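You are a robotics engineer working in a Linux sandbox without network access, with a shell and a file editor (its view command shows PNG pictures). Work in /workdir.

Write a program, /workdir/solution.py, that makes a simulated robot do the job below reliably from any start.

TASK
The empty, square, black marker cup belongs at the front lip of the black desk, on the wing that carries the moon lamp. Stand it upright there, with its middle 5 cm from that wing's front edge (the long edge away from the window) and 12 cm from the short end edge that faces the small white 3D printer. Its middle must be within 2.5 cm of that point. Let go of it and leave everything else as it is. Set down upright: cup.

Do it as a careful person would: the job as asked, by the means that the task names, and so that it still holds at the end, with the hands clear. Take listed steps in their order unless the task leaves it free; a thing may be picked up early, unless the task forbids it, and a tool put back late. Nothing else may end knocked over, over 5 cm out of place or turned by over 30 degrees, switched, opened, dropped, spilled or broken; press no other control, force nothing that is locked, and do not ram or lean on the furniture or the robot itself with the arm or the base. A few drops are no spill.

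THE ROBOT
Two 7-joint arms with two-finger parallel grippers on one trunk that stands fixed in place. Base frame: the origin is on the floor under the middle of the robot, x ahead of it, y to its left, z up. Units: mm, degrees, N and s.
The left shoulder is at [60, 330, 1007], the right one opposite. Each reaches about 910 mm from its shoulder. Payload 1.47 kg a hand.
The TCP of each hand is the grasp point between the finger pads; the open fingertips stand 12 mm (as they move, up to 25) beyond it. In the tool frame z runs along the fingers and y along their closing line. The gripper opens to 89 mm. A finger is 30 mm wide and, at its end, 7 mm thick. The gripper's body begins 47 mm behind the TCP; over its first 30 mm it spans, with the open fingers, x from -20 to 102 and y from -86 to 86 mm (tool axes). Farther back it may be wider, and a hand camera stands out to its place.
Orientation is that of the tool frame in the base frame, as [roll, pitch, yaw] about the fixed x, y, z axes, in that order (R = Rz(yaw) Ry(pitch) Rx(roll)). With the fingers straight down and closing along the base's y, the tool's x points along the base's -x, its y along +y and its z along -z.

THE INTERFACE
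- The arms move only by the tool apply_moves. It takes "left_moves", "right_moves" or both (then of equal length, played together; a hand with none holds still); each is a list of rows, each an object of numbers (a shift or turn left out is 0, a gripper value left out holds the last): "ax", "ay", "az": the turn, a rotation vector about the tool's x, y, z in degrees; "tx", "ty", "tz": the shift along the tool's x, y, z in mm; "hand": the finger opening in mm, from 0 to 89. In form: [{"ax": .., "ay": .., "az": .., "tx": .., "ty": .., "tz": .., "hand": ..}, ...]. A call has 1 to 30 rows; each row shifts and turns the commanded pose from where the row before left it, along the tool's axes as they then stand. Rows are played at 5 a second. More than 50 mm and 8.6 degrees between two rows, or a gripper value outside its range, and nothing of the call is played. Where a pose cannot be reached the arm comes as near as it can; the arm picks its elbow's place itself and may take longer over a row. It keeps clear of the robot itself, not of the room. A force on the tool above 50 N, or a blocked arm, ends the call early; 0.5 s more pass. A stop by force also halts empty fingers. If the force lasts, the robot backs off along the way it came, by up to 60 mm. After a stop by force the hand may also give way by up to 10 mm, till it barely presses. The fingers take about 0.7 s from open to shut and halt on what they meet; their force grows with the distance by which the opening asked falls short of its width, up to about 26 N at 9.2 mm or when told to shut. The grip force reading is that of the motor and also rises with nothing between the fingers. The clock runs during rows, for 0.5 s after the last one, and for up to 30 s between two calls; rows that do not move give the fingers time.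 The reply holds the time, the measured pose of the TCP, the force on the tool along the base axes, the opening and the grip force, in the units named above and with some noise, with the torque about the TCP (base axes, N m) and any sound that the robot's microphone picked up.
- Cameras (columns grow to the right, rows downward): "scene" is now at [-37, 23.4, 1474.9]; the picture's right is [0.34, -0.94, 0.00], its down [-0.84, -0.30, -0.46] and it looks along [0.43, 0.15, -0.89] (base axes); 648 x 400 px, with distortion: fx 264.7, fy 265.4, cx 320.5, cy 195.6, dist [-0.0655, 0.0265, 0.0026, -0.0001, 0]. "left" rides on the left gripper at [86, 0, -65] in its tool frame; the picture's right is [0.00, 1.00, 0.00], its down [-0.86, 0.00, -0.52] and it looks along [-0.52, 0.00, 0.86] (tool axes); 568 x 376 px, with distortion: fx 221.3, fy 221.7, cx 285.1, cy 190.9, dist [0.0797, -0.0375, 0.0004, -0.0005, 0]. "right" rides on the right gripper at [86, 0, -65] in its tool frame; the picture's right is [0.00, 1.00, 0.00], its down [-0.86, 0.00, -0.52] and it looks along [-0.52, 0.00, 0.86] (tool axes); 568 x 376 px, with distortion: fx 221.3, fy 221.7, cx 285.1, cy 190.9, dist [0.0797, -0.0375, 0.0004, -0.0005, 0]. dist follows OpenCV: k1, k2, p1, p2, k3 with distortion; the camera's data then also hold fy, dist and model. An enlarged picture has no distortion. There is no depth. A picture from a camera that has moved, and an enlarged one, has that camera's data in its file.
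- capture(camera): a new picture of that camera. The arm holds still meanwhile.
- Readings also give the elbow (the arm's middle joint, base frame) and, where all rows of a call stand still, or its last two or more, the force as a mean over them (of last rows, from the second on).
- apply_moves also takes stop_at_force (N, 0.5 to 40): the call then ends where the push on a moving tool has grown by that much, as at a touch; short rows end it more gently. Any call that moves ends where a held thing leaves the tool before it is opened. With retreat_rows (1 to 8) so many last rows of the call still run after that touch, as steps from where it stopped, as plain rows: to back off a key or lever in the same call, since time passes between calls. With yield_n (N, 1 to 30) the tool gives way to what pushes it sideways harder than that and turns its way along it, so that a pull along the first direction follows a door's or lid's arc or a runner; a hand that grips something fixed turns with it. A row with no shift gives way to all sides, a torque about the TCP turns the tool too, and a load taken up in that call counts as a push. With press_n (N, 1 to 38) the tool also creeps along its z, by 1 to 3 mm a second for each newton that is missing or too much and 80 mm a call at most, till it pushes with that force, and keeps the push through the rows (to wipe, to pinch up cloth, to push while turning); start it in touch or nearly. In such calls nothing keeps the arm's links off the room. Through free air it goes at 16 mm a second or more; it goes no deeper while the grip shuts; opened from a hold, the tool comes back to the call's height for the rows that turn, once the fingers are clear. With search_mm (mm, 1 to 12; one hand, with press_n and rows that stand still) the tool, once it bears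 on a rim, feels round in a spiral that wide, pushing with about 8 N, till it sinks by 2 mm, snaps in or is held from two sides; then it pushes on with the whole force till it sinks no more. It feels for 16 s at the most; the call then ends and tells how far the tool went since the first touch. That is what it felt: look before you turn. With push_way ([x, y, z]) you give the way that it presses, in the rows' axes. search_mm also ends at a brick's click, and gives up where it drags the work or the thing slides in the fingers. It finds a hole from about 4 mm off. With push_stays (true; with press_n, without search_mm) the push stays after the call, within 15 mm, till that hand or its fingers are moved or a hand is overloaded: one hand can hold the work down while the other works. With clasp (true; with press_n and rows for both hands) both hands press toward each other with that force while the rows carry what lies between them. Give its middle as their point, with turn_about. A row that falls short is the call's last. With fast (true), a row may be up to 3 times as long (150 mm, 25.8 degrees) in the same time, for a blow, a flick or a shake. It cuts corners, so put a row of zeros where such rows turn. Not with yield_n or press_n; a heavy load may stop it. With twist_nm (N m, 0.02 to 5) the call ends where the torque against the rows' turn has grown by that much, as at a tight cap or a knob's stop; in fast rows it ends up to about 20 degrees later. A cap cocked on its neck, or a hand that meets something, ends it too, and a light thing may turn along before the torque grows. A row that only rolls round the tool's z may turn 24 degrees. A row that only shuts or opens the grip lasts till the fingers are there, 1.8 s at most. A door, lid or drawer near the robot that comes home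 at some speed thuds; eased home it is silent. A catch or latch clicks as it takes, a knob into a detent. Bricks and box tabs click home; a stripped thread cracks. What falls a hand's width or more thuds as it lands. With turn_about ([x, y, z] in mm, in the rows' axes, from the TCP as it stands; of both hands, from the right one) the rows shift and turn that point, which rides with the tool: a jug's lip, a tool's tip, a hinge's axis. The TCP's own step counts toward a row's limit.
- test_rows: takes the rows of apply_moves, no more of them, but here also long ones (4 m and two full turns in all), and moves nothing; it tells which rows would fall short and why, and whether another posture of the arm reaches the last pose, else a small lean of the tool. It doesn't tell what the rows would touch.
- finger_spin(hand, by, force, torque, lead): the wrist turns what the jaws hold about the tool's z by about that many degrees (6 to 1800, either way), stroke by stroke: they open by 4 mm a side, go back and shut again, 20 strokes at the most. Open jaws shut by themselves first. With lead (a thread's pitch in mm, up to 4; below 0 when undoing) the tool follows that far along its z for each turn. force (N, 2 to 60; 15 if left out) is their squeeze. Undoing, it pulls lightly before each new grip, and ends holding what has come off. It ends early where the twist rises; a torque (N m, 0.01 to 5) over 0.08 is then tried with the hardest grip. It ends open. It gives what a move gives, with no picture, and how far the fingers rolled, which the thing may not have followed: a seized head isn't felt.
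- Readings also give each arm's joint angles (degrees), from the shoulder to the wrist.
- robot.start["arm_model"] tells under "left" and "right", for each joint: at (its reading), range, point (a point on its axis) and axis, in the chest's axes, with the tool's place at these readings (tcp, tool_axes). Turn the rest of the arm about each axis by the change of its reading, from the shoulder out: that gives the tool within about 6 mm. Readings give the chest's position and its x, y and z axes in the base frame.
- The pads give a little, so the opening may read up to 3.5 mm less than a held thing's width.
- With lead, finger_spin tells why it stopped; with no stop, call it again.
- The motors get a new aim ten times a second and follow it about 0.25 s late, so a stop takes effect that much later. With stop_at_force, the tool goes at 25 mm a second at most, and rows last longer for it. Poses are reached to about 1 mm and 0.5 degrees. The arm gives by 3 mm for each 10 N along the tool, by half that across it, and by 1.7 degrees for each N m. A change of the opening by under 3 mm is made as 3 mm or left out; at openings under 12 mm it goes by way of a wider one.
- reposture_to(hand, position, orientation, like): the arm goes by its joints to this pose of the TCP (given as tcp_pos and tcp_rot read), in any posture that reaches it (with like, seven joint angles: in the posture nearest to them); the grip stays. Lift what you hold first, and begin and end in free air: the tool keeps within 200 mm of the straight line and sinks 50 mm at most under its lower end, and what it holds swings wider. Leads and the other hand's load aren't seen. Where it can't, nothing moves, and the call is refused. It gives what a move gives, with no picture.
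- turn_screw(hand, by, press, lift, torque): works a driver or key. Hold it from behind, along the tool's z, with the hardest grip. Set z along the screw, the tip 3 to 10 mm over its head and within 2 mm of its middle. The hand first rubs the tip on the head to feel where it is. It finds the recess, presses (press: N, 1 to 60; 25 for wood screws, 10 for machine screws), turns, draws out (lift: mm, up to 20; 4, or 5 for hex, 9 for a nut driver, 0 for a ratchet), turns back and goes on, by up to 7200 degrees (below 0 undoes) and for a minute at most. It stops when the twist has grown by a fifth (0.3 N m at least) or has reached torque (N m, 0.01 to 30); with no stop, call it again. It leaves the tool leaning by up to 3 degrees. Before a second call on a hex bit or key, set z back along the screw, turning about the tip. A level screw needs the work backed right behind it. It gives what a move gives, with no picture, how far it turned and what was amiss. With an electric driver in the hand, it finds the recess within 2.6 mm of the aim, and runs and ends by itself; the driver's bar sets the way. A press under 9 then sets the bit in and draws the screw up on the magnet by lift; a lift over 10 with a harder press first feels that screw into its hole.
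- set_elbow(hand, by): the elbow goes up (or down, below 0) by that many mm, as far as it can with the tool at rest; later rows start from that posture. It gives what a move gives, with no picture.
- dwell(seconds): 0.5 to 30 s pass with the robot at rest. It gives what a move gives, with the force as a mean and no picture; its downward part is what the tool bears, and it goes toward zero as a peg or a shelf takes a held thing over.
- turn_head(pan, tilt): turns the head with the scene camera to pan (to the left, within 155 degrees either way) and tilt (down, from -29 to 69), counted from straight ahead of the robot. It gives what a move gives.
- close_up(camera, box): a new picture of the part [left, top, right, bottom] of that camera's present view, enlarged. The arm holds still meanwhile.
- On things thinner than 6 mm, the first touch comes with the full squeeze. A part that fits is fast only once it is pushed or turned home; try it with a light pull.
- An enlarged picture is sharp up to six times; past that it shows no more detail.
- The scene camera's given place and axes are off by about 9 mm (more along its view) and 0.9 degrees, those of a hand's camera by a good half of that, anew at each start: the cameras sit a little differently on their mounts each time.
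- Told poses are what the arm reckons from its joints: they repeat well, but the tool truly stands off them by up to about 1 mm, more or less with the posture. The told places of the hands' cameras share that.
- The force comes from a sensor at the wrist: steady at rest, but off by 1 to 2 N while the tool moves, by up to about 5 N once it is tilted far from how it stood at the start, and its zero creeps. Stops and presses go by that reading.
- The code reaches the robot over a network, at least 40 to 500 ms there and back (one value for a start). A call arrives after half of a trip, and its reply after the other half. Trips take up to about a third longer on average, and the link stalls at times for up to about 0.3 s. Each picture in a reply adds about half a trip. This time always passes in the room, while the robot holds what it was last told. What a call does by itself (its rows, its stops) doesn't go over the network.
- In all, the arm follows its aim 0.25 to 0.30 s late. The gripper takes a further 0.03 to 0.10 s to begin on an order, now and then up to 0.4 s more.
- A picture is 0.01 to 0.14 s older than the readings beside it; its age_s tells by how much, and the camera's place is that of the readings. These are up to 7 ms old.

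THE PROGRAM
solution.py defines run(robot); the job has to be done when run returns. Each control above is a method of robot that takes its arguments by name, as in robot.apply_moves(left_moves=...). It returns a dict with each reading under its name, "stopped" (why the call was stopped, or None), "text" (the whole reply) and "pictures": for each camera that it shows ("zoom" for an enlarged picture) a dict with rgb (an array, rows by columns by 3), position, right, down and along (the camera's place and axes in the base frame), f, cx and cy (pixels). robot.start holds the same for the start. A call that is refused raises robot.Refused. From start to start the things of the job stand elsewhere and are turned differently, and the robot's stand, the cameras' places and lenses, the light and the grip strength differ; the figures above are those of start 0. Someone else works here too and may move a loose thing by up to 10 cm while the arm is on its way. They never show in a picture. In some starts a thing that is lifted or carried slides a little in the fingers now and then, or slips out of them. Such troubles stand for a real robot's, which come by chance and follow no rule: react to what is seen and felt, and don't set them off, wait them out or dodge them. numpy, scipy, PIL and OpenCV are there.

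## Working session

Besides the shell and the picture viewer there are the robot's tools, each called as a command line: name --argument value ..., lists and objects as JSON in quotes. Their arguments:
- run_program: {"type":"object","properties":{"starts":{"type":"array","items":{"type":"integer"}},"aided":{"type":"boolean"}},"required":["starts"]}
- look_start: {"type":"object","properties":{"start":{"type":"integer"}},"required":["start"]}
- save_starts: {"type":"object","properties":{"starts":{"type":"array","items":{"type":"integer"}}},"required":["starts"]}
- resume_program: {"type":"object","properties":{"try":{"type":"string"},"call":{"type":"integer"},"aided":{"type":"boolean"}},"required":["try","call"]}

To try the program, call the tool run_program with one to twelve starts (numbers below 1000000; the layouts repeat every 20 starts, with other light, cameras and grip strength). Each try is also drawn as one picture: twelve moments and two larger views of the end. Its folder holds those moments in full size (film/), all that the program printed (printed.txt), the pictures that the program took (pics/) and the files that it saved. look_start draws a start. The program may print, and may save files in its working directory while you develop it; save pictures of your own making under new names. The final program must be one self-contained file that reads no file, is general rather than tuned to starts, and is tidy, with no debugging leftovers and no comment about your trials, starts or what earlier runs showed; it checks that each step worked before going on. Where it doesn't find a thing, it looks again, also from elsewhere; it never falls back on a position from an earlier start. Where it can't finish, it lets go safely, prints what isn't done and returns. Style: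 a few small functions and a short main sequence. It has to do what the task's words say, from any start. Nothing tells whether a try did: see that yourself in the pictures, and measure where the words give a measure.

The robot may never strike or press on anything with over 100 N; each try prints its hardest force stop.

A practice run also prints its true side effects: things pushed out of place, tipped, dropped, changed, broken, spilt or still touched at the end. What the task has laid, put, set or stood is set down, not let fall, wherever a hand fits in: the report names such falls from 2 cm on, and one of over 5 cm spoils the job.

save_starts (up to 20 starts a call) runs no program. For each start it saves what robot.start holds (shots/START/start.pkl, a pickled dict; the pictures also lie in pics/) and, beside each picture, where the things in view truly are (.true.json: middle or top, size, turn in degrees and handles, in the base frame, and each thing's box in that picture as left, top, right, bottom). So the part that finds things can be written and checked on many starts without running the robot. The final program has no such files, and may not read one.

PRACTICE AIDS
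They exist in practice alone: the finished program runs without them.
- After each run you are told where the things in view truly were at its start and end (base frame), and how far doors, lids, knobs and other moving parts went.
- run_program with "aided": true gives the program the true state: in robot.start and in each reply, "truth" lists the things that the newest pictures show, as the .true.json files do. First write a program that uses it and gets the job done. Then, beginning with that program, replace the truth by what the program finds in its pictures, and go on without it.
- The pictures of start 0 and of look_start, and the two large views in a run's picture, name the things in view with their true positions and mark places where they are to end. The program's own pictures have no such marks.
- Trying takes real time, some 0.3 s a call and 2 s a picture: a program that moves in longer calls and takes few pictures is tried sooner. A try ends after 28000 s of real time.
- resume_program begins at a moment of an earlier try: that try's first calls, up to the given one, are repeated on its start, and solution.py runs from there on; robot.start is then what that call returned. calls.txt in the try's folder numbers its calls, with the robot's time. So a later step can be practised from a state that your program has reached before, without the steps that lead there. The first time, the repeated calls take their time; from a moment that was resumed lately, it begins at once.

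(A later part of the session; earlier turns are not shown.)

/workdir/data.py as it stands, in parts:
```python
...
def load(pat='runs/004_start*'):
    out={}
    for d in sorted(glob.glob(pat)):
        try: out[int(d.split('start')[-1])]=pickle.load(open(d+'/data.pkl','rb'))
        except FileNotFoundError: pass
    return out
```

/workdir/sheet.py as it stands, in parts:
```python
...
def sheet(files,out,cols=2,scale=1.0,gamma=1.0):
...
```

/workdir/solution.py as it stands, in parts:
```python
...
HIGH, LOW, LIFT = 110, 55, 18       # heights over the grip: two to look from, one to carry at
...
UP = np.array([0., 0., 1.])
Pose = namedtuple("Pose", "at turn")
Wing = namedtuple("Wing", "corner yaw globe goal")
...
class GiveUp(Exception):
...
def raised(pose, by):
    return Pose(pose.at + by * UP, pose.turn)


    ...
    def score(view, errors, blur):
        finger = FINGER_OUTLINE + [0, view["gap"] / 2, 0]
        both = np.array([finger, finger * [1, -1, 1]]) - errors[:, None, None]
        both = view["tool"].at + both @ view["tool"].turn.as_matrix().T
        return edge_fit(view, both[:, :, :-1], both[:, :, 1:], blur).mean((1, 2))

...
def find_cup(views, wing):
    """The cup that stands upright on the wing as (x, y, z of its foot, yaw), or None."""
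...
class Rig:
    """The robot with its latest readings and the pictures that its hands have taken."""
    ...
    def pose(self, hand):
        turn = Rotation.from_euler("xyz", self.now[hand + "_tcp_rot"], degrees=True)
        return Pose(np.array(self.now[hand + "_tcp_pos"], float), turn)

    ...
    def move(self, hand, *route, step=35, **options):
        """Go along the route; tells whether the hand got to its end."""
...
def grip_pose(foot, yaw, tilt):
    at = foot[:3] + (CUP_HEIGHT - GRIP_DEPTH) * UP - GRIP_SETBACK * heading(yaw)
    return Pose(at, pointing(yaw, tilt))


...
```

```bash
cd /workdir && cat solution.py
```

```text
"""Stand the black marker cup at the front lip of the desk wing with the moon lamp.

Things are found by fitting their outlines to the hand cameras' pictures.
Places are in the base frame, in mm; angles are in degrees.
"""
from collections import namedtuple
from itertools import product

import cv2
import numpy as np
from scipy.spatial.transform import Rotation

FROM_FRONT, FROM_END = 50, 120      # the cup's place, from the wing's two edges
NEAR_ENOUGH = 12
DESK_HEIGHT, DESK_THICKNESS = 750, 18
CUP_WIDTH, CUP_HEIGHT, CUP_WALL = 75, 105, 3
GLOBE_RADIUS, GLOBE_HEIGHT = 108, 178

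OPEN = 89
FINGER_OUTLINE = np.array([(-15, 0, -25), (-15, 0, 12), (15, 0, 12), (15, 7, 12), (15, 7, -8)])
HAND_BOXES = np.array([[(-15, -55, -47), (15, 55, 25)], [(-45, -88, -300), (110, 88, -47)]])
GRIP_DEPTH, GRIP_SETBACK = 24, 6    # the TCP under the rim, and short of the cup's middle
HIGH, LOW, LIFT = 110, 55, 18       # heights over the grip: two to look from, one to carry at
TOUCH = 4                           # N
TRAVEL_HEIGHT = 1110
SIDE = {"left": 1, "right": -1}
REST = (370, 320)                   # x and sideways distance of a hand that waits
LOOKOUTS = [(450, 0, 16), (560, -40, 8), (380, 80, 4), (540, 90, 26)]   # x, y, tilt of the pair of hands
UP = np.array([0., 0., 1.])

Pose = namedtuple("Pose", "at turn")
Wing = namedtuple("Wing", "corner yaw globe goal")
Grasp = namedtuple("Grasp", "hand yaw tilt")


class GiveUp(Exception):
    """The job cannot be finished; the text tells why."""


# ---------------------------------------------------------------- geometry

def heading(degrees):
    angle = np.radians(degrees)
    return np.stack([np.cos(angle), np.sin(angle), np.zeros_like(angle)], -1)


def norm(vectors):
    return np.linalg.norm(vectors, axis=-1, keepdims=True) + 1e-9


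def off_square(degrees):
    return (degrees + 45) % 90 - 45


def pointing(yaw, tilt):
    """The tool with its fingers down, swung forward by tilt, facing along yaw."""
    return Rotation.from_euler("yz", [180 - tilt, yaw], degrees=True)


def raised(pose, by):
    return Pose(pose.at + by * UP, pose.turn)


def steps(start, route, step, swing=7):
    """Poses from start along the route, at most step mm and swing degrees apart."""
    poses = [start]
    for end in route:
        at, turn = poses[-1]
        spin = (turn.inv() * end.turn).as_rotvec()
        count = int(max(np.linalg.norm(end.at - at) / step, np.degrees(np.linalg.norm(spin)) / swing)) + 1
        poses += [Pose(at + (end.at - at) * k, turn * Rotation.from_rotvec(spin * k))
                  for k in np.arange(1, count + 1) / count]
    return poses


def as_rows(poses):
    rows = []
    for a, b in zip(poses, poses[1:]):
        values = [*a.turn.inv().apply(b.at - a.at), *(a.turn.inv() * b.turn).as_rotvec(degrees=True)]
        rows.append(dict(zip(("tx", "ty", "tz", "ax", "ay", "az"), map(float, values))))
    return rows


# ---------------------------------------------------------------- fitting outlines to pictures

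def project(view, points):
    rays = points - view["position"]
    depth = np.maximum(rays @ view["along"], 1)
    x, y = rays @ view["right"] / depth, rays @ view["down"] / depth
    k1, k2, p1, p2, k3 = view.get("dist", np.zeros(5))
    r2 = np.minimum(x * x + y * y, 3)
    gain = 1 + r2 * (k1 + r2 * (k2 + r2 * k3))
    u = view["f"] * (x * gain + 2 * p1 * x * y + p2 * (r2 + 2 * x * x))
    v = view.get("fy", view["f"]) * (y * gain + 2 * p2 * x * y + p1 * (r2 + 2 * y * y))
    return np.stack([u + view["cx"], v + view["cy"]], -1).astype(np.float32)


def sample(image, pixels):
    """The image's values at these pixels; NaN outside it."""
    count = pixels.size // 2
    block = np.resize(pixels, (count // 1024 + 1, 1024, 2))
    values = cv2.remap(image.astype(np.float32), block, None, cv2.INTER_LINEAR, borderValue=(np.nan,) * 4)
    return values.reshape(-1, *image.shape[2:])[:count].reshape(pixels.shape[:-1] + image.shape[2:])


def tones(view, blur):
    """Brightness, redness and blueness, on a log scale so that steps don't depend on the light."""
    red, green, blue = cv2.split(np.log(cv2.GaussianBlur(view["rgb"].astype(np.float32), (0, 0), blur) + 12))
    return cv2.merge([(red + green + blue) / 3, 2 * (red - green), 2 * (blue - green)])


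def cover(view, likeness, points):
    """The mean of a likeness picture over each set of points."""
    return np.nan_to_num(sample(likeness, project(view, points))).mean(-1)


def edge_fit(view, starts, ends, blur, count=6):
    """How clearly each straight edge shows in the picture, from 0 to 1."""
    image = tones(view, blur)
    share = np.linspace(0.12, 0.88, count)[:, None]
    pixels = project(view, starts[..., None, :] * (1 - share) + ends[..., None, :] * share)
    along = pixels[..., -1:, :] - pixels[..., :1, :]
    along *= (blur + 0.3) / norm(along)
    across = along[..., ::-1] * np.float32([1, -1])
    step = norm((sample(image, pixels + across) - sample(image, pixels - across)).mean(-2))
    clutter = norm(sample(image, pixels + along) - sample(image, pixels - along)).mean(-2)
    return np.nan_to_num(step / (step + clutter + 0.1))[..., 0]


def grid(middle, span, step):
    axes = [m + d * np.arange(-(s // d), s // d + 1) for m, s, d in zip(middle, span, step)]
    return np.stack(np.meshgrid(*axes, indexing="ij"), -1).reshape(-1, len(axes))


def best_fit(score, views, guesses, step, blur=2.5, levels=7):
    """The guess that scores best over all views, refined on ever finer grids, and its score."""
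    step = np.array(step, float)
    for _ in range(levels):
        parts = np.array_split(guesses, len(guesses) // 8000 + 1)
        scores = np.concatenate([np.mean([score(v, part, blur) for v in views], 0) for part in parts])
        best = guesses[scores.argmax()]
        step, blur = 0.65 * step, max(0.8, 0.75 * blur)
        guesses = grid(best, 3.5 * step, step)
    return best, scores.max()


# ---------------------------------------------------------------- the things

def mount_error(views):
    """How far a hand's camera sits off its told place (tool axes), going by the fingers in its pictures."""
    def score(view, errors, blur):
        finger = FINGER_OUTLINE + [0, view["gap"] / 2, 0]
        both = np.array([finger, finger * [1, -1, 1]]) - errors[:, None, None]
        both = view["tool"].at + both @ view["tool"].turn.as_matrix().T
        return edge_fit(view, both[:, :, :-1], both[:, :, 1:], blur).mean((1, 2))

    return best_fit(score, views, grid((0, 0, 0), (20, 16, 24), (2, 2, 2)), (2, 2, 2))[0]


def desk_edge_score(view, corners, blur, front):
    """Fit of the wing's front or end edge for corners (x, y, yaw): a line with plain dark desk inside."""
    back, left = heading(corners[:, None, 2]), heading(corners[:, None, 2] + 90)
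    run, inward, length = (left, back, 650) if front else (back, left, 450)
    top = np.insert(corners[:, None, :2], 2, DESK_HEIGHT, -1) + run * np.arange(0, length + 1, 50)[:, None]
    face_shows = ((view["position"] - top) * inward).sum(-1, keepdims=True) < 0
    outline = top - face_shows * DESK_THICKNESS * UP
    light = tones(view, 1)[..., 0]
    rough = cv2.GaussianBlur(np.hypot(*np.gradient(light)), (0, 0), 2)
    plain = np.exp(-(rough / 0.06) ** 2) / (1 + np.exp(8 * (light - np.log(125))))
    inside = (top[:, :-1] + 25 * run)[:, :, None] + inward[:, None] * [[20], [40], [60]]
    return (edge_fit(view, outline[:, :-1], outline[:, 1:], blur) * cover(view, plain, inside)).mean(1)


def globe_score(view, places, blur):
    """Fit of the moon lamp's globe at places (x, y): a round outline, bright inside."""
    middle = np.insert(places, 2, DESK_HEIGHT + GLOBE_HEIGHT, -1)
    distance = norm(middle - view["position"])
    ray = (middle - view["position"]) / distance
    side = np.cross(ray, UP) / norm(np.cross(ray, UP))
    radius = GLOBE_RADIUS / np.sqrt(np.maximum(1 - (GLOBE_RADIUS / distance) ** 2, 0.1))
    ring = heading(np.arange(0, 361, 15)) @ np.stack([side, np.cross(ray, side), ray], 1) * radius[:, None]
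    outline = middle[:, None] + ring
    bright = tones(view, 2)[..., 0] > np.log(180)
    return (edge_fit(view, outline[:, :-1], outline[:, 1:], blur, 3).mean(1)
            * cover(view, bright, middle[:, None] + 0.7 * ring))


def on_wing(corner, yaw, span, step):
    """Points spread over the wing's top, so far from its front edge and from its end."""
    flat = grid(np.divide(span, 2), np.divide(span, 2), (step, step))
    return corner + flat @ heading(np.array([yaw, yaw + 90]))


def find_wing(views):
    """The wing's corner, its lamp and the cup's place on it, or None."""
    def front_score(view, corners, blur):
        return desk_edge_score(view, corners, blur, True)

    def corner_score(view, corners, blur):
        return np.sqrt(front_score(view, corners, blur) * desk_edge_score(view, corners, blur, False))

    front, _ = best_fit(front_score, views, grid((620, -150, 0), (320, 0, 30), (6, 1, 1.5)), (6, 6, 1.5), levels=1)
    corners = front + np.arange(-350, 450, 4)[:, None] * heading(front[2] + 90)
    (x, y, yaw), corner_fit = best_fit(corner_score, views, corners, (8, 8, 1.5))
    corner = np.array([x, y, DESK_HEIGHT])
    globe, globe_fit = best_fit(globe_score, views, on_wing(corner, yaw, (600, 600), 8)[:, :2], (8, 8))
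    if corner_fit < 0.27 or globe_fit < 0.15:
        return None
    goal = corner + FROM_FRONT * heading(yaw) + FROM_END * heading(yaw + 90)
    return Wing(corner, yaw, np.append(globe, DESK_HEIGHT + GLOBE_HEIGHT), goal)


def cup_score(view, cups, blur):
    """Fit of upright cups (x, y, z of the foot, yaw): mouth and outline, with the cup's colour inside."""
    middle = cups[:, None, :3]
    faces = heading(cups[:, 3:] + 90 * np.arange(4))
    corners = faces + np.roll(faces, 1, 1)
    foot = middle + corners * CUP_WIDTH / 2
    rim = foot + CUP_HEIGHT * UP
    mouth = rim - corners * CUP_WALL
    seen = ((view["position"] - middle) * faces).sum(-1) > CUP_WIDTH / 2 + 3
    starts = np.hstack([mouth, foot, foot])
    ends = np.hstack([np.roll(mouth, -1, 1), np.roll(foot, -1, 1), rim])
    shown = np.hstack([np.ones_like(seen), seen, seen ^ np.roll(seen, 1, 1)])
    outline = (edge_fit(view, starts, ends, blur, 8) * shown).sum(1) / shown.sum(1)
    inside = np.hstack([middle + corners * CUP_WIDTH / 4 + z * UP for z in (15, 50, 90)])
    return outline * (0.4 + 0.6 * cover(view, view["cup_colour"], inside))


def cup_colour(view, wing):
    """Where the picture has the cup's black: no lighter than the desk, and more purple."""
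    image = tones(view, 2)
    desk = np.nanmedian(sample(image, project(view, on_wing(wing.corner, wing.yaw, (450, 450), 10))), 0)
    light, red, blue = cv2.split(image - desk)
    return np.clip((red + blue / 3 - 0.03) / 0.08, 0, 1) * (light < 0.2) * (blue > -0.25)


def find_cup(views, wing):
    """The cup that stands upright on the wing as (x, y, z of its foot, yaw), or None."""
    views = [dict(view, cup_colour=cup_colour(view, wing)) for view in views]
    places = on_wing(wing.corner, wing.yaw, (500, 700), 7)
    places = places[sum(cover(v, v["cup_colour"], places[:, None] + np.outer((20, 55, 90), UP)) for v in views) > 0.4]
    if not len(places):
        return None
    guesses = np.vstack([np.insert(places, 3, yaw, -1) for yaw in range(-40, 45, 10)])
    blur = max(2, 4 * views[0]["f"] / (views[0]["position"][2] - DESK_HEIGHT))
    cup, fit = best_fit(cup_score, views, guesses, (7, 7, 7, 8), blur, levels=9)
    if fit < 0.45 or abs(cup[2] - DESK_HEIGHT) > 25:
        return None
    ray = cup[:3] + CUP_HEIGHT / 2 * UP - np.mean([view["position"] for view in views], 0)
    return np.append(cup[:3] + ray * (DESK_HEIGHT - cup[2]) / ray[2], cup[3])


# ---------------------------------------------------------------- the robot

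class Rig:
    """The robot with its latest readings and the pictures that its hands have taken."""

    def __init__(self, robot):
        self.robot, self.now = robot, robot.start
        self.views = {hand: [] for hand in SIDE}
        for hand in SIDE:
            if hand in robot.start["pictures"]:
                self.keep(hand, robot.start["pictures"][hand])

    def pose(self, hand):
        turn = Rotation.from_euler("xyz", self.now[hand + "_tcp_rot"], degrees=True)
        return Pose(np.array(self.now[hand + "_tcp_pos"], float), turn)

    def gap(self, hand):
        return self.now[hand + "_finger_gap"]

    def holds_cup(self, hand):
        return abs(self.gap(hand) - CUP_WIDTH) < 4 and self.now[hand + "_finger_force"] > 8

    def keep(self, hand, picture):
        self.views[hand].append(dict(picture, tool=self.pose(hand), gap=self.gap(hand)))

    def look(self, hand):
        """A new picture from the open hand, with its camera's place put right."""
        self.now = self.robot.dwell(seconds=0.5)
        self.keep(hand, self.robot.capture(camera=hand)["pictures"][hand])
        view = self.views[hand][-1]
        error = view["tool"].turn.apply(mount_error(self.views[hand][-6:]))
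        return dict(view, position=view["position"] + error)

    def reaches(self, hand, route):
        rows = as_rows(steps(self.pose(hand), route, 200, 45))
        return "fall short" not in self.robot.test_rows(**{hand + "_moves": rows})["text"]

    def move(self, hand, *route, step=35, **options):
        """Go along the route; tells whether the hand got to its end."""
        rows = as_rows(steps(self.pose(hand), route, step))
        for first in range(0, len(rows), 30):
            self.now = self.robot.apply_moves(**{hand + "_moves": rows[first:first + 30]}, **options)
            if self.now["stopped"]:
                return False
        return np.linalg.norm(self.pose(hand).at - route[-1].at) < 6

    def grip(self, hand, opening):
        self.now = self.robot.apply_moves(**{hand + "_moves": [{"hand": opening}, {}, {}]})

    def travel(self, hand, x, y, tilt):
        """Go to a place high over everything on the desk."""
        self.move(hand, Pose(np.array([x, y, TRAVEL_HEIGHT]), pointing(0, tilt)))


# ---------------------------------------------------------------- the steps of the job

def survey(rig):
    """Look the wing over with both hands, from one lookout after another; gives the wing and the cup."""
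    wing = None
    for x, y, tilt in LOOKOUTS:
        for hand in SIDE:
            rig.travel(hand, x, y + 170 * SIDE[hand], tilt)
        views = [rig.look(hand) for hand in SIDE]
        wing = find_wing(views) or wing
        for chosen in [views, views[:1], views[1:]] if wing else []:
            cup = find_cup(chosen, wing)
            if cup is not None:
                return wing, cup
    raise GiveUp("no upright cup is seen on the wing" if wing else "the wing with the moon lamp is not seen")


def grip_pose(foot, yaw, tilt):
    at = foot[:3] + (CUP_HEIGHT - GRIP_DEPTH) * UP - GRIP_SETBACK * heading(yaw)
    return Pose(at, pointing(yaw, tilt))


def carry_route(wing, cup, grasp):
    """Just over the desk: forward, away from the lamp, then along the front edge and square to it."""
    foot, back = cup[:3], heading(wing.yaw)
    bend = foot - back * max(0, (foot - wing.goal) @ back - 25)
    end = np.append(wing.goal[:2], foot[2])
    return [raised(grip_pose(place, yaw, grasp.tilt), LIFT)
            for place, yaw in ((foot, grasp.yaw), (bend, grasp.yaw), (end, wing.yaw))]


def lamp_clearance(wing, poses):
    globe = np.array([pose.turn.inv().apply(wing.globe - pose.at) for pose in poses])[:, None]
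    return norm(globe - np.clip(globe, HAND_BOXES[:, 0], HAND_BOXES[:, 1])).min() - GLOBE_RADIUS


def choose_grasp(rig, wing, cup, hands):
    """The plainest grip on two opposite walls whose whole way is in reach and clear of the lamp, or None."""
    options = []
    for hand, quarter, tilt in product(hands, (-90, 0, 90), (20, 30, 38, 45)):
        grasp = Grasp(hand, off_square(cup[3]) + quarter, tilt)
        grip, carry = grip_pose(cup, grasp.yaw, tilt), carry_route(wing, cup, grasp)
        route = [raised(grip, HIGH), grip, *carry, raised(carry[-1], -2 * LIFT), raised(carry[-1], HIGH - LIFT)]
        room = lamp_clearance(wing, steps(rig.pose(hand), route, 20))
        if abs(grasp.yaw) < 75 and room > 3:
            effort = tilt + 0.3 * abs(grasp.yaw - 20 * SIDE[hand]) + 2 * max(0, 25 - room)
            options.append((effort, grasp, route))
    options.sort(key=lambda option: option[0])
    return next((grasp for _, grasp, route in options if rig.reaches(grasp.hand, route)), None)


def line_up(rig, wing, cup, grasp):
    """Close in over the cup, following it, till a last look from just above shows it where it is aimed at."""
    hand, height = grasp.hand, HIGH
    for _ in range(8):
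        if not rig.move(hand, raised(grip_pose(cup, grasp.yaw, grasp.tilt), height)):
            return None
        seen = find_cup([rig.look(hand)], wing)
        if seen is None:
            return None
        shift, twist = np.linalg.norm(seen[:2] - cup[:2]), off_square(seen[3] - grasp.yaw)
        cup, grasp = seen, grasp._replace(yaw=grasp.yaw + twist)
        if height == LOW and shift < 3 and abs(twist) < 3:
            return cup, grasp
        if shift > 15 or abs(twist) > 10:
            rig.move(hand, raised(rig.pose(hand), HIGH - height))
            height, grasp = HIGH, choose_grasp(rig, wing, cup, [hand])
            if grasp is None:
                return None
        else:
            height = LOW
    return None


def pick_and_carry(rig, wing, cup, grasp):
    """Grip the cup and bring it over its place; stops short where it is missed or lost."""
    hand = grasp.hand
    if not rig.move(hand, grip_pose(cup, grasp.yaw, grasp.tilt), step=10, stop_at_force=TOUCH):
        return
    rig.grip(hand, 0)
    for pose in carry_route(wing, cup, grasp):
        if not (rig.holds_cup(hand) and rig.move(hand, pose, step=12)):
            return


def let_go(rig, hand):
    """Lower a held cup till it bears on the desk, open the fingers and rise clear."""
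    if rig.holds_cup(hand):
        rig.move(hand, raised(rig.pose(hand), -2 * LIFT), step=4, stop_at_force=TOUCH)
    if rig.gap(hand) < OPEN - 3:
        rig.grip(hand, OPEN)
    rise = min(HIGH, TRAVEL_HEIGHT - rig.pose(hand).at[2])
    if rise > 10:
        rig.move(hand, raised(rig.pose(hand), rise), step=20)


def move_cup(rig, wing, cup):
    """One go at bringing the cup to its place."""
    for hand in SIDE:
        rig.travel(hand, REST[0], REST[1] * SIDE[hand], 10)
    grasp = choose_grasp(rig, wing, cup, SIDE)
    if grasp is None:
        raise GiveUp("no grip on the cup is in reach and clear of the lamp")
    aim = line_up(rig, wing, cup, grasp)
    if aim:
        pick_and_carry(rig, wing, *aim)
    let_go(rig, grasp.hand)


def run(robot):
    rig = Rig(robot)
    try:
        for hand in SIDE:
            let_go(rig, hand)
        for goes_left in range(6, -1, -1):
            wing, cup = survey(rig)
            miss = np.linalg.norm(cup[:2] - wing.goal[:2])
            if miss < NEAR_ENOUGH:
                print(f"Done: the cup stands upright, {miss:.0f} mm from its place.")
                return
            if not goes_left:
                raise GiveUp(f"the cup still stands {miss:.0f} mm from its place")
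            move_cup(rig, wing, cup)
    except (GiveUp, robot.Refused) as reason:
        for hand in SIDE:
            let_go(rig, hand)
        print(f"Not done: {reason}.")
```

```bash
cd /workdir && ls && ls runs | tail -20 && cat data.py sheet.py
```

```text
data.py
ortho_t.py
pics
probe2.py
runs
sheet.py
shots
solution.py
st.pkl
start0
surv.pkl
t1.py
t2.py
t3.py
t4.py
t5.py
t6.py
t7.py
vis.py
002_start7
003_start0
004_start20
004_start21
004_start22
004_start23
004_start24
004_start25
004_start26
004_start27
004_start28
004_start29
import pickle,glob,json,numpy as np
WING={0:(650,80),1:(650,130),2:(700,30),3:(650,130),4:(650,80),5:(700,80),6:(650,80),7:(650,-20),8:(850,80),9:(650,80),10:(650,80),11:(650,130),12:(650,80),13:(650,130),14:(650,80),15:(650,130),16:(650,80),17:(650,130),18:(700,80),19:(650,30)}
def corner(s): w=WING[s%20]; return np.array([w[0]-160,w[1]-230.])
def load(pat='runs/004_start*'):
    out={}
    for d in sorted(glob.glob(pat)):
        try: out[int(d.split('start')[-1])]=pickle.load(open(d+'/data.pkl','rb'))
        except FileNotFoundError: pass
    return out
import sys,cv2,numpy as np
def sheet(files,out,cols=2,scale=1.0,gamma=1.0):
    ims=[]
    for f in files:
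        im=cv2.imread(f) if isinstance(f,str) else f
        if gamma!=1: im=(255*(im/255.)**gamma).astype(np.uint8)
        if scale!=1: im=cv2.resize(im,None,fx=scale,fy=scale,interpolation=cv2.INTER_AREA if scale<1 else cv2.INTER_CUBIC)
        im=im.copy()
        if isinstance(f,str): cv2.putText(im,f[-38:],(3,12),0,0.4,(0,255,255),1)
        ims.append(im)
    H=max(i.shape[0] for i in ims);W=max(i.shape[1] for i in ims)
    rows=(len(ims)+cols-1)//cols
    S=np.zeros((rows*H,cols*W,3),np.uint8)
    for k,im in enumerate(ims):
        S[k//cols*H:k//cols*H+im.shape[0],k%cols*W:k%cols*W+im.shape[1]]=im
    cv2.imwrite(out,S)
```

run_program --starts '[40,41,47,48]'

```text
start 40: the program ran to its end; ended at 43 s after 31 calls; force stops 0; side effects: none; picture: runs/005_start40/film.png
truly, at the start (base frame, mm): pen cup middle [534.0, 73.0, 802.0], turned -96.0 degrees; desk right wing top [650.0, 80.0, 750.0], turned 0.0 degrees; moon lamp middle [745.0, -35.0, 893.0], turned -60.0 degrees; moon lamp power button middle [698.0, -62.0, 806.0], slid to -0.0 (shut 0.0, open 2.0)
truly, at the end (base frame, mm): pen cup middle [540.0, -31.0, 802.0], turned -90.0 degrees; desk right wing top [650.0, 80.0, 750.0], turned 0.0 degrees; moon lamp middle [745.0, -35.0, 893.0], turned -60.0 degrees
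truly, parts that move: moon lamp power button slides from 0 (shut) to 2 (open) mm: -0 at the start, -0 to -0 on the way, -0 at the end; small printer bed slides from -10 (shut) to 120 (open) mm: -0 at the start, -0 to -0 on the way, -0 at the end; small printer print head slides from -135 (shut) to 5 (open) mm: 0 at the start, 0 to 0 on the way, 0 at the end
Done: the cup stands upright, 7 mm from its place.

start 41: the program ran to its end; ended at 49 s after 31 calls; force stops 0; side effects: none; picture: runs/005_start41/film.png
truly, at the start (base frame, mm): pen cup middle [585.0, 155.0, 802.0], turned -74.0 degrees; desk right wing top [650.0, 130.0, 750.0], turned 0.0 degrees
truly, at the end (base frame, mm): pen cup middle [544.0, 18.0, 802.0], turned -90.0 degrees; desk right wing top [650.0, 130.0, 750.0], turned 0.0 degrees
truly, parts that move: moon lamp power button slides from 0 (shut) to 2 (open) mm: -0 at the start, -0 to -0 on the way, -0 at the end; upright monitor power button slides from 0 (shut) to 2 (open) mm: -0 at the start, -0 to -0 on the way, -0 at the end; small printer bed slides from -10 (shut) to 120 (open) mm: -0 at the start, -0 to -0 on the way, -0 at the end; small printer print head slides from -135 (shut) to 5 (open) mm: 0 at the start, 0 to 0 on the way, 0 at the end
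Done: the cup stands upright, 1 mm from its place.

start 47: the program ran to its end; ended at 90 s after 47 calls; force stops 0; side effects: none; picture: runs/005_start47/film.png
truly, at the start (base frame, mm): pen cup middle [690.0, 122.0, 802.0], turned 8.0 degrees; desk right wing top [650.0, -20.0, 750.0], turned 0.0 degrees
truly, at the end (base frame, mm): pen cup middle [543.0, -132.0, 802.0], turned 0.0 degrees; desk right wing top [650.0, -20.0, 750.0], turned 0.0 degrees
truly, parts that move: moon lamp power button slides from 0 (shut) to 2 (open) mm: -0 at the start, -0 to -0 on the way, -0 at the end; upright monitor power button slides from 0 (shut) to 2 (open) mm: -0 at the start, -0 to -0 on the way, -0 at the end; small printer bed slides from -10 (shut) to 120 (open) mm: -0 at the start, -0 to -0 on the way, -0 at the end; small printer print head slides from -135 (shut) to 5 (open) mm: 0 at the start, 0 to 0 on the way, 0 at the end
Done: the cup stands upright, 6 mm from its place.

start 48: the program ran to its end; ended at 143 s after 98 calls; force stops 0; side effects: none; picture: runs/005_start48/film.png
truly, at the start (base frame, mm): pen cup middle [803.0, 49.0, 802.0], turned 96.0 degrees; desk right wing top [850.0, 80.0, 750.0], turned 0.0 degrees
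truly, at the end (base frame, mm): pen cup middle [803.0, 49.0, 802.0], turned 96.0 degrees; desk right wing top [850.0, 80.0, 750.0], turned 0.0 degrees
truly, parts that move: moon lamp power button slides from 0 (shut) to 2 (open) mm: -0 at the start, -0 to -0 on the way, -0 at the end
Not done: the cup still stands 102 mm from its place.
```

```bash
cd /workdir && cat runs/005_start48/calls.txt | cut -c1-260 | head -60
```

```text
1 1.6 s apply_moves
2 2.8 s apply_moves
3 3.9 s apply_moves
4 5.1 s apply_moves
5 6.2 s dwell
6 6.2 s capture
7 7.5 s dwell
8 7.6 s capture
9 11.2 s apply_moves
10 12.9 s apply_moves
11 12.9 s test_rows
12 13.0 s test_rows
13 13.1 s test_rows
14 17.6 s apply_moves
15 18.7 s dwell
16 18.7 s capture
17 22.0 s apply_moves
18 25.8 s apply_moves
19 27.7 s apply_moves
20 28.7 s dwell
21 28.8 s capture
22 30.3 s dwell
23 30.4 s capture
24 33.9 s apply_moves
25 35.6 s apply_moves
26 35.7 s test_rows
27 35.7 s test_rows
28 35.8 s test_rows
29 39.6 s apply_moves
30 40.6 s dwell
31 40.7 s capture
32 43.7 s apply_moves
33 46.7 s apply_moves
34 48.3 s apply_moves
35 49.5 s dwell
36 49.5 s capture
37 51.3 s dwell
38 51.3 s capture
39 55.2 s apply_moves
40 56.9 s apply_moves
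41 57.0 s test_rows
42 57.1 s test_rows
43 57.1 s test_rows
44 60.9 s apply_moves
45 61.9 s dwell
46 62.0 s capture
47 65.1 s apply_moves
48 68.3 s apply_moves
49 69.8 s apply_moves
50 70.9 s dwell
51 71.0 s capture
52 72.7 s dwell
53 72.7 s capture
54 76.6 s apply_moves
55 79.0 s apply_moves
56 79.1 s test_rows
57 79.1 s test_rows
58 79.2 s test_rows
59 83.9 s apply_moves
60 85.0 s dwell
```

View /workdir/runs/005_start48/film.png

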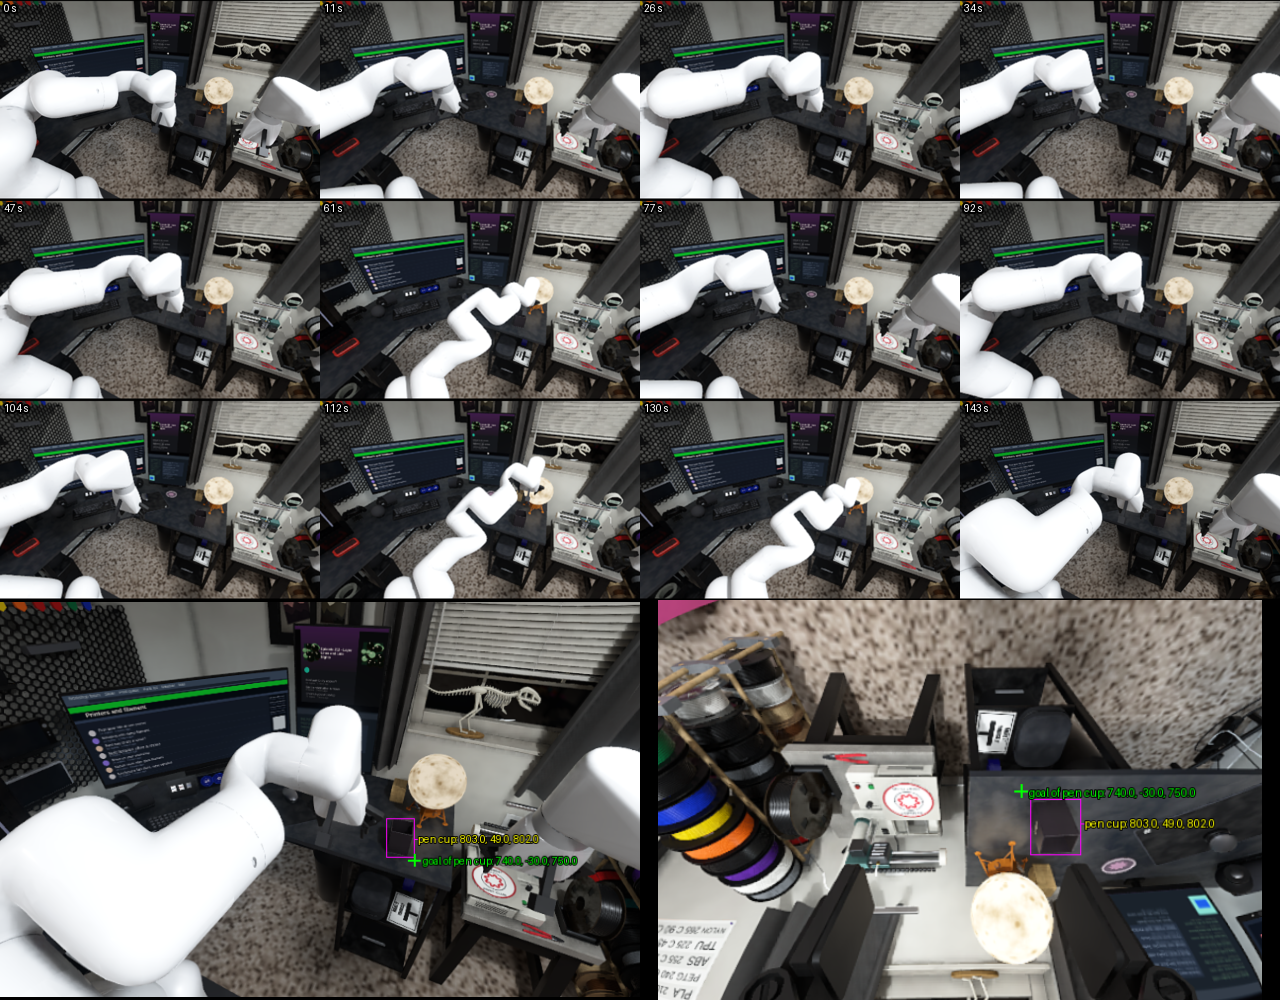

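```bash
cd /workdir && ls runs/005_start48/pics | head -50; cat runs/005_start48/pics/016*.json; ls runs/005_start48
```

```text
000_left.json
000_left.png
000_right.json
000_right.png
000_scene.json
000_scene.png
007_left.json
007_left.png
009_right.json
009_right.png
019_left.json
019_left.png
025_left.json
025_left.png
027_right.json
027_right.png
037_left.json
037_left.png
043_left.json
043_left.png
045_right.json
045_right.png
055_left.json
055_left.png
061_left.json
061_left.png
063_right.json
063_right.png
073_left.json
073_left.png
079_left.json
079_left.png
082_right.json
082_right.png
091_left.json
091_left.png
097_left.json
097_left.png
100_right.json
100_right.png
109_left.json
109_left.png
115_left.json
115_left.png
117_right.json
117_right.png
calls.txt
film
film.png
pics
printed.txt
solution.pycat: 'runs/005_start48/pics/016*.json': No such file or directory
```

```bash
cd /workdir && cat runs/005_start48/pics/019_left.json; python3 -c "
from sheet import sheet
d='runs/005_start48/pics/'
sheet([d+x+'.png' for x in ['019_left','037_left','055_left','091_left']],'pics/t.png',2,1.0,0.8)"
```

```text
{"position": [686.9, 33.3, 953.4], "right": [-0.1181, 0.993, 0.0048], "down": [0.4811, 0.0529, 0.8751], "along": [0.8687, 0.1057, -0.484], "f": 221.3, "cx": 285.1, "cy": 190.9, "fy": 221.7, "dist": [0.0797, -0.0375, 0.0004, -0.0005, 0], "model": "radial", "age_s": 0.039}
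```

View /workdir/pics/t.png

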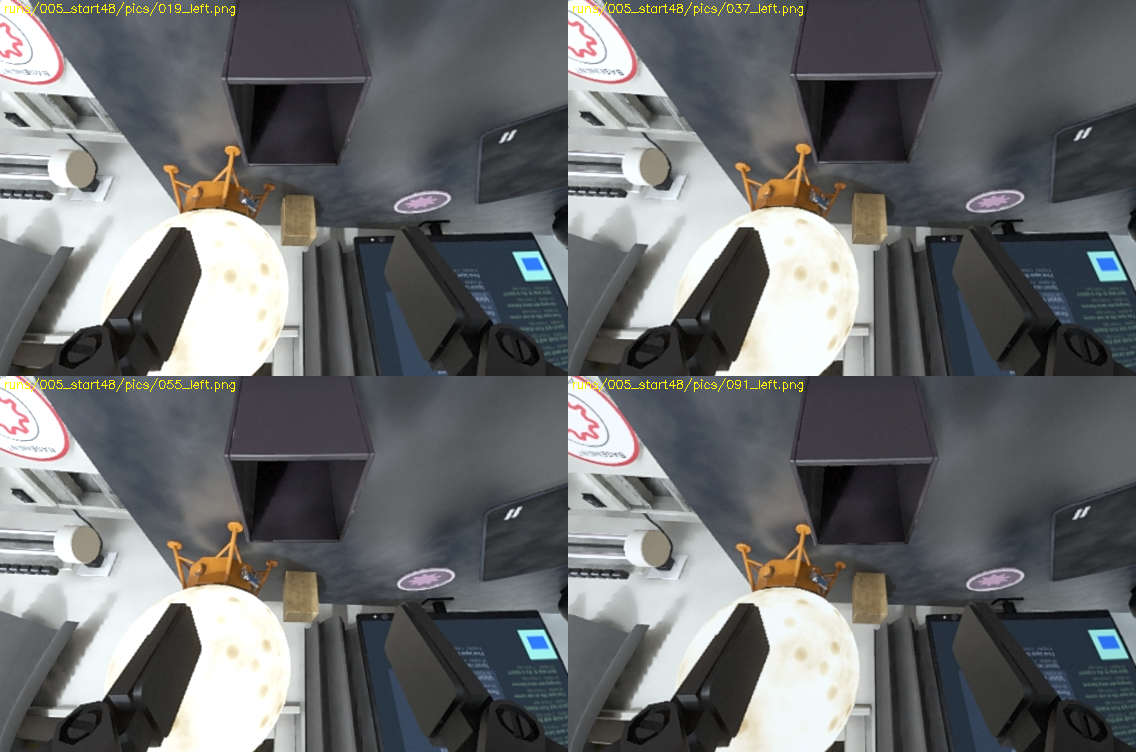

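```bash
cd /workdir && cat > t8.py <<'E'
import json,cv2,numpy as np,solution as S
def view(p):
    j=json.load(open(p+'.json')); v={k:(np.array(x) if isinstance(x,list) else x) for k,x in j.items()}
    v['rgb']=cv2.imread(p+'.png')[...,::-1].copy(); return v
bf=S.best_fit
def spy(*a,**k):
    r=bf(*a,**k); print(a[0].__name__,np.round(r[0],1),round(float(r[1]),2)); return r
S.best_fit=spy
w=S.Wing(np.array([690,-150,750.]),0.,None,None)
for n in ['019','037']:
    print(S.find_cup([view('runs/005_start48/pics/'+n+'_left')],w))
E
python3 t8.py; tr '\n' ';' < runs/005_start47/calls.txt
```

```text
cup_score [ 8.749e+02  5.760e+01  7.374e+02 -8.000e-01] 0.44
None
cup_score [ 8.742e+02  5.790e+01  7.370e+02 -2.000e-01] 0.45
None
1 1.4 s apply_moves;2 3.2 s apply_moves;3 4.9 s apply_moves;4 6.5 s apply_moves;5 8.0 s dwell;6 8.5 s capture;7 10.4 s dwell;8 10.9 s capture;9 15.8 s apply_moves;10 17.8 s apply_moves;11 18.5 s test_rows;12 22.7 s apply_moves;13 24.1 s dwell;14 24.5 s capture;15 27.7 s apply_moves;16 29.1 s dwell;17 29.6 s capture;18 32.9 s apply_moves;19 35.7 s apply_moves;20 37.7 s apply_moves;21 39.2 s dwell;22 39.6 s capture;23 41.8 s dwell;24 42.3 s capture;25 46.7 s apply_moves;26 48.9 s apply_moves;27 49.5 s test_rows;28 53.0 s apply_moves;29 54.4 s dwell;30 54.9 s capture;31 57.5 s apply_moves;32 59.0 s dwell;33 59.4 s capture;34 64.0 s apply_moves;35 65.8 s apply_moves;36 67.2 s apply_moves;37 69.6 s apply_moves;38 74.4 s apply_moves;39 75.8 s apply_moves;40 77.7 s apply_moves;41 79.9 s apply_moves;42 83.0 s apply_moves;43 85.1 s apply_moves;44 86.5 s dwell;45 86.9 s capture;46 89.2 s dwell;47 89.7 s capture;
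```

View /workdir/runs/005_start47/film.png

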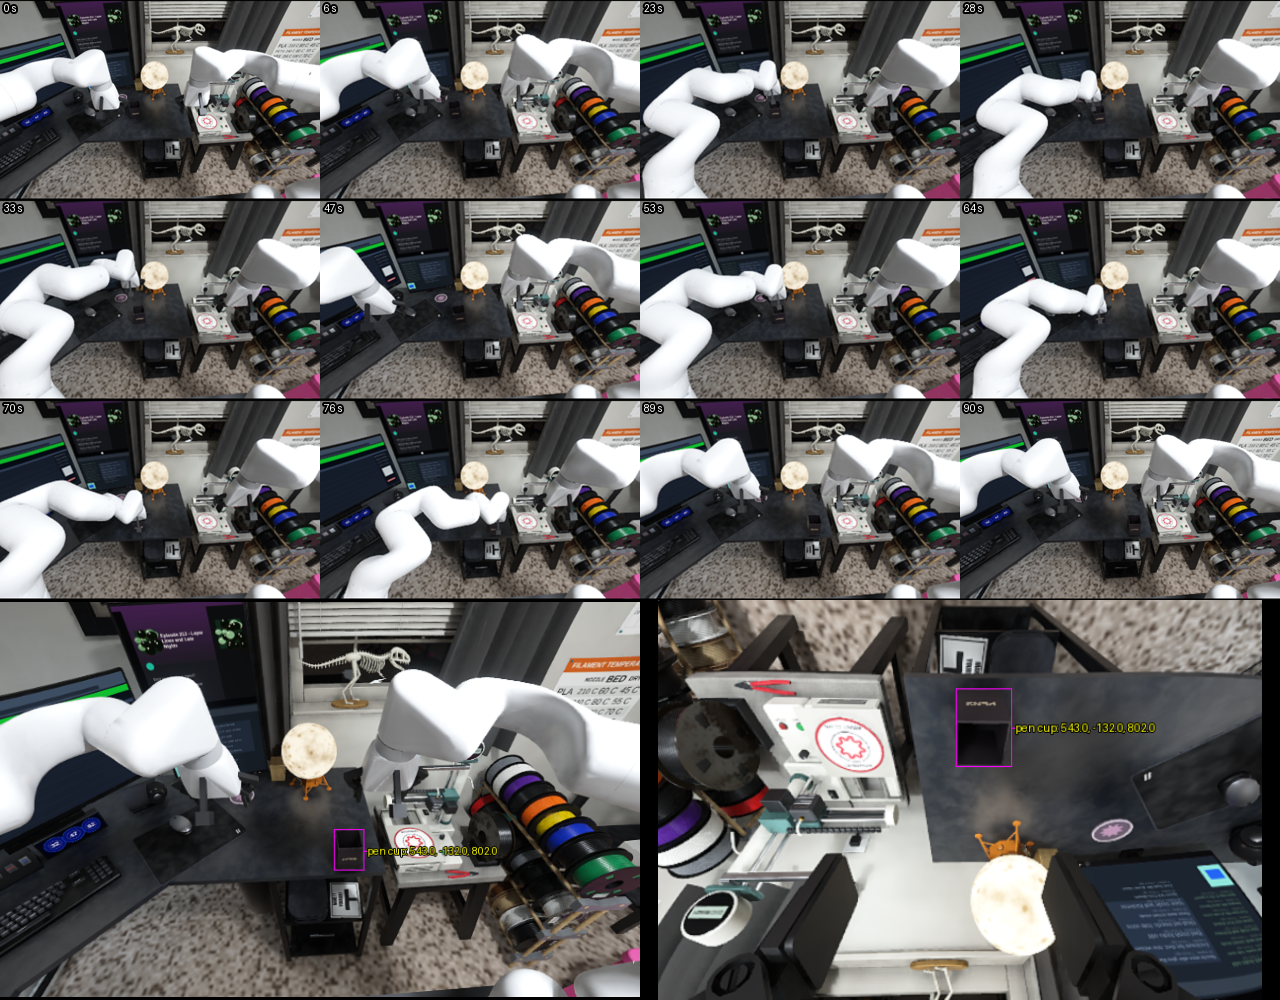

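```bash
cd /workdir && cp solution.py main.py && python3 - <<'E'
s=open('main.py').read()
s=s.replace('''def steps(start, route''','''def drawn_back(pose, by):
    """The pose drawn back along its fingers till it stands so much higher."""
    fingers = pose.turn.apply(UP)
    return Pose(pose.at + by * fingers / fingers[2], pose.turn)


def steps(start, route''')
s=s.replace('route = [raised(grip, HIGH), grip, *carry, raised(carry[-1], -2 * LIFT), raised(carry[-1], HIGH - LIFT)]',
 'route = [drawn_back(grip, HIGH), grip, *carry, raised(carry[-1], -2 * LIFT), drawn_back(carry[-1], HIGH)]')
s=s.replace('rig.move(hand, raised(grip_pose(cup, grasp.yaw, grasp.tilt), height))','rig.move(hand, drawn_back(grip_pose(cup, grasp.yaw, grasp.tilt), height))')
s=s.replace('rig.move(hand, raised(rig.pose(hand), HIGH - height))','rig.move(hand, drawn_back(rig.pose(hand), HIGH - height))')
s=s.replace('rig.move(hand, raised(rig.pose(hand), rise), step=20)','rig.move(hand, drawn_back(rig.pose(hand), rise), step=20)')
open('main.py','w').write(s)
E
cat > tail.py <<'E'


# ======== development logging ========
import pickle as _pk
_LOG=[]; _TXT=[]
class _Spy:
    def __init__(s,r): s._r=r; s.start=r.start; s.Refused=r.Refused; s.truth=None; s.t=0
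    def __getattr__(s,n):
        f=getattr(s._r,n)
        def g(**k):
            o=f(**k)
            if o.get('truth'): s.truth=o['truth']
            s.t=o.get('time',s.t)
            if n=='apply_moves':
                h='left' if 'left_moves' in k else 'right'
                _TXT.append(f"{s.t:6.1f} move {h} n={len(k[h+'_moves'])} pos={o[h+'_tcp_pos']} rot={o[h+'_tcp_rot']} gap={o[h+'_finger_gap']} gf={o[h+'_finger_force']} F={o[h+'_wrist_force']} stop={o['stopped']} elbow={o[h+'_elbow']} "+' '.join(l for l in o['text'].split('\n') if 'sound' in l.lower() or 'heard' in l.lower() or 'thud' in l.lower()))
            if n=='test_rows': _TXT.append('       test '+o['text'][:150].replace('\n',' '))
            return o
        return g
def _ser(v): return dict(v,tool=(v['tool'].at,v['tool'].turn.as_quat()))
_look=Rig.look
def _l(self,hand):
    v=_look(self,hand); v['truth']=self.robot.truth; v['hand']=hand; v['t']=self.robot.t
    v['told']=self.views[hand][-1]['position']; _LOG.append(_ser(v)); v['idx']=len(_LOG)-1
    return v
Rig.look=_l
_bf=best_fit
def best_fit(score,views,*a,**k):
    r=_bf(score,views,*a,**k); _TXT.append(f"       fit {score.__name__} {[v.get('idx') for v in views if 'idx' in v]} {np.round(r[0],1)} {r[1]:.2f}"); return r
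_cg=choose_grasp
def choose_grasp(*a):
    r=_cg(*a); _TXT.append(f"       grasp {r}"); return r
_fc=find_cup
def find_cup(views,wing):
    r=_fc(views,wing); t=views[-1].get('truth')
    _TXT.append(f"       cup {None if r is None else np.round(r,1)} truth {[(x.get('middle'),x.get('turn')) for x in (t or []) if 'cup' in str(x.get('name'))]}"); return r
_run=run
def run(robot):
    try: _run(_Spy(robot))
    finally:
        _pk.dump(_LOG,open('views.pkl','wb')); open('log.txt','w').write('\n'.join(_TXT)+'\n')
E
cat main.py tail.py > solution.py; python3 -c "
import json;print(json.load(open('shots/0/pics/000_left.true.json')))" | cut -c1-900
```

```text
{'time_s': 0.0, 'things': [{'name': 'pen cup', 'centre': [534.0, 73.0, 802.0], 'size': [75.0, 75.0, 105.0], 'yaw': -96.0, 'tilt': 0, 'foot_top_z': [750.0, 855.0], 'box': [193, 156, 257, 233]}, {'name': 'desk right wing', 'top': [650.0, 80.0, 750.0], 'size': [280.0, 400.0], 'yaw': 0.0}, {'name': 'moon lamp', 'centre': [745.0, -35.0, 893.0], 'size': [216.0, 216.0, 286.0], 'yaw': -60.0, 'tilt': 0, 'foot_top_z': [750.0, 1036.0], 'box': [71, 228, 241, 400]}, {'name': 'moon lamp power button', 'centre': [698.0, -62.0, 806.0], 'handles': [[696.0, -64.0, 806.0]], 'moves': 'slides', 'axis': [0.87, 0.5, 0.0], 'now': -0.0, 'shut_open': [0.0, 2.0]}]}
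```

```bash
cd /workdir && sed -i "s/(x.get('middle'),x.get('turn'))/(x.get('centre'),x.get('yaw'),x.get('tilt'))/" tail.py && cat main.py tail.py > solution.py && python3 -c "import solution"
```

```text
(no output)
```

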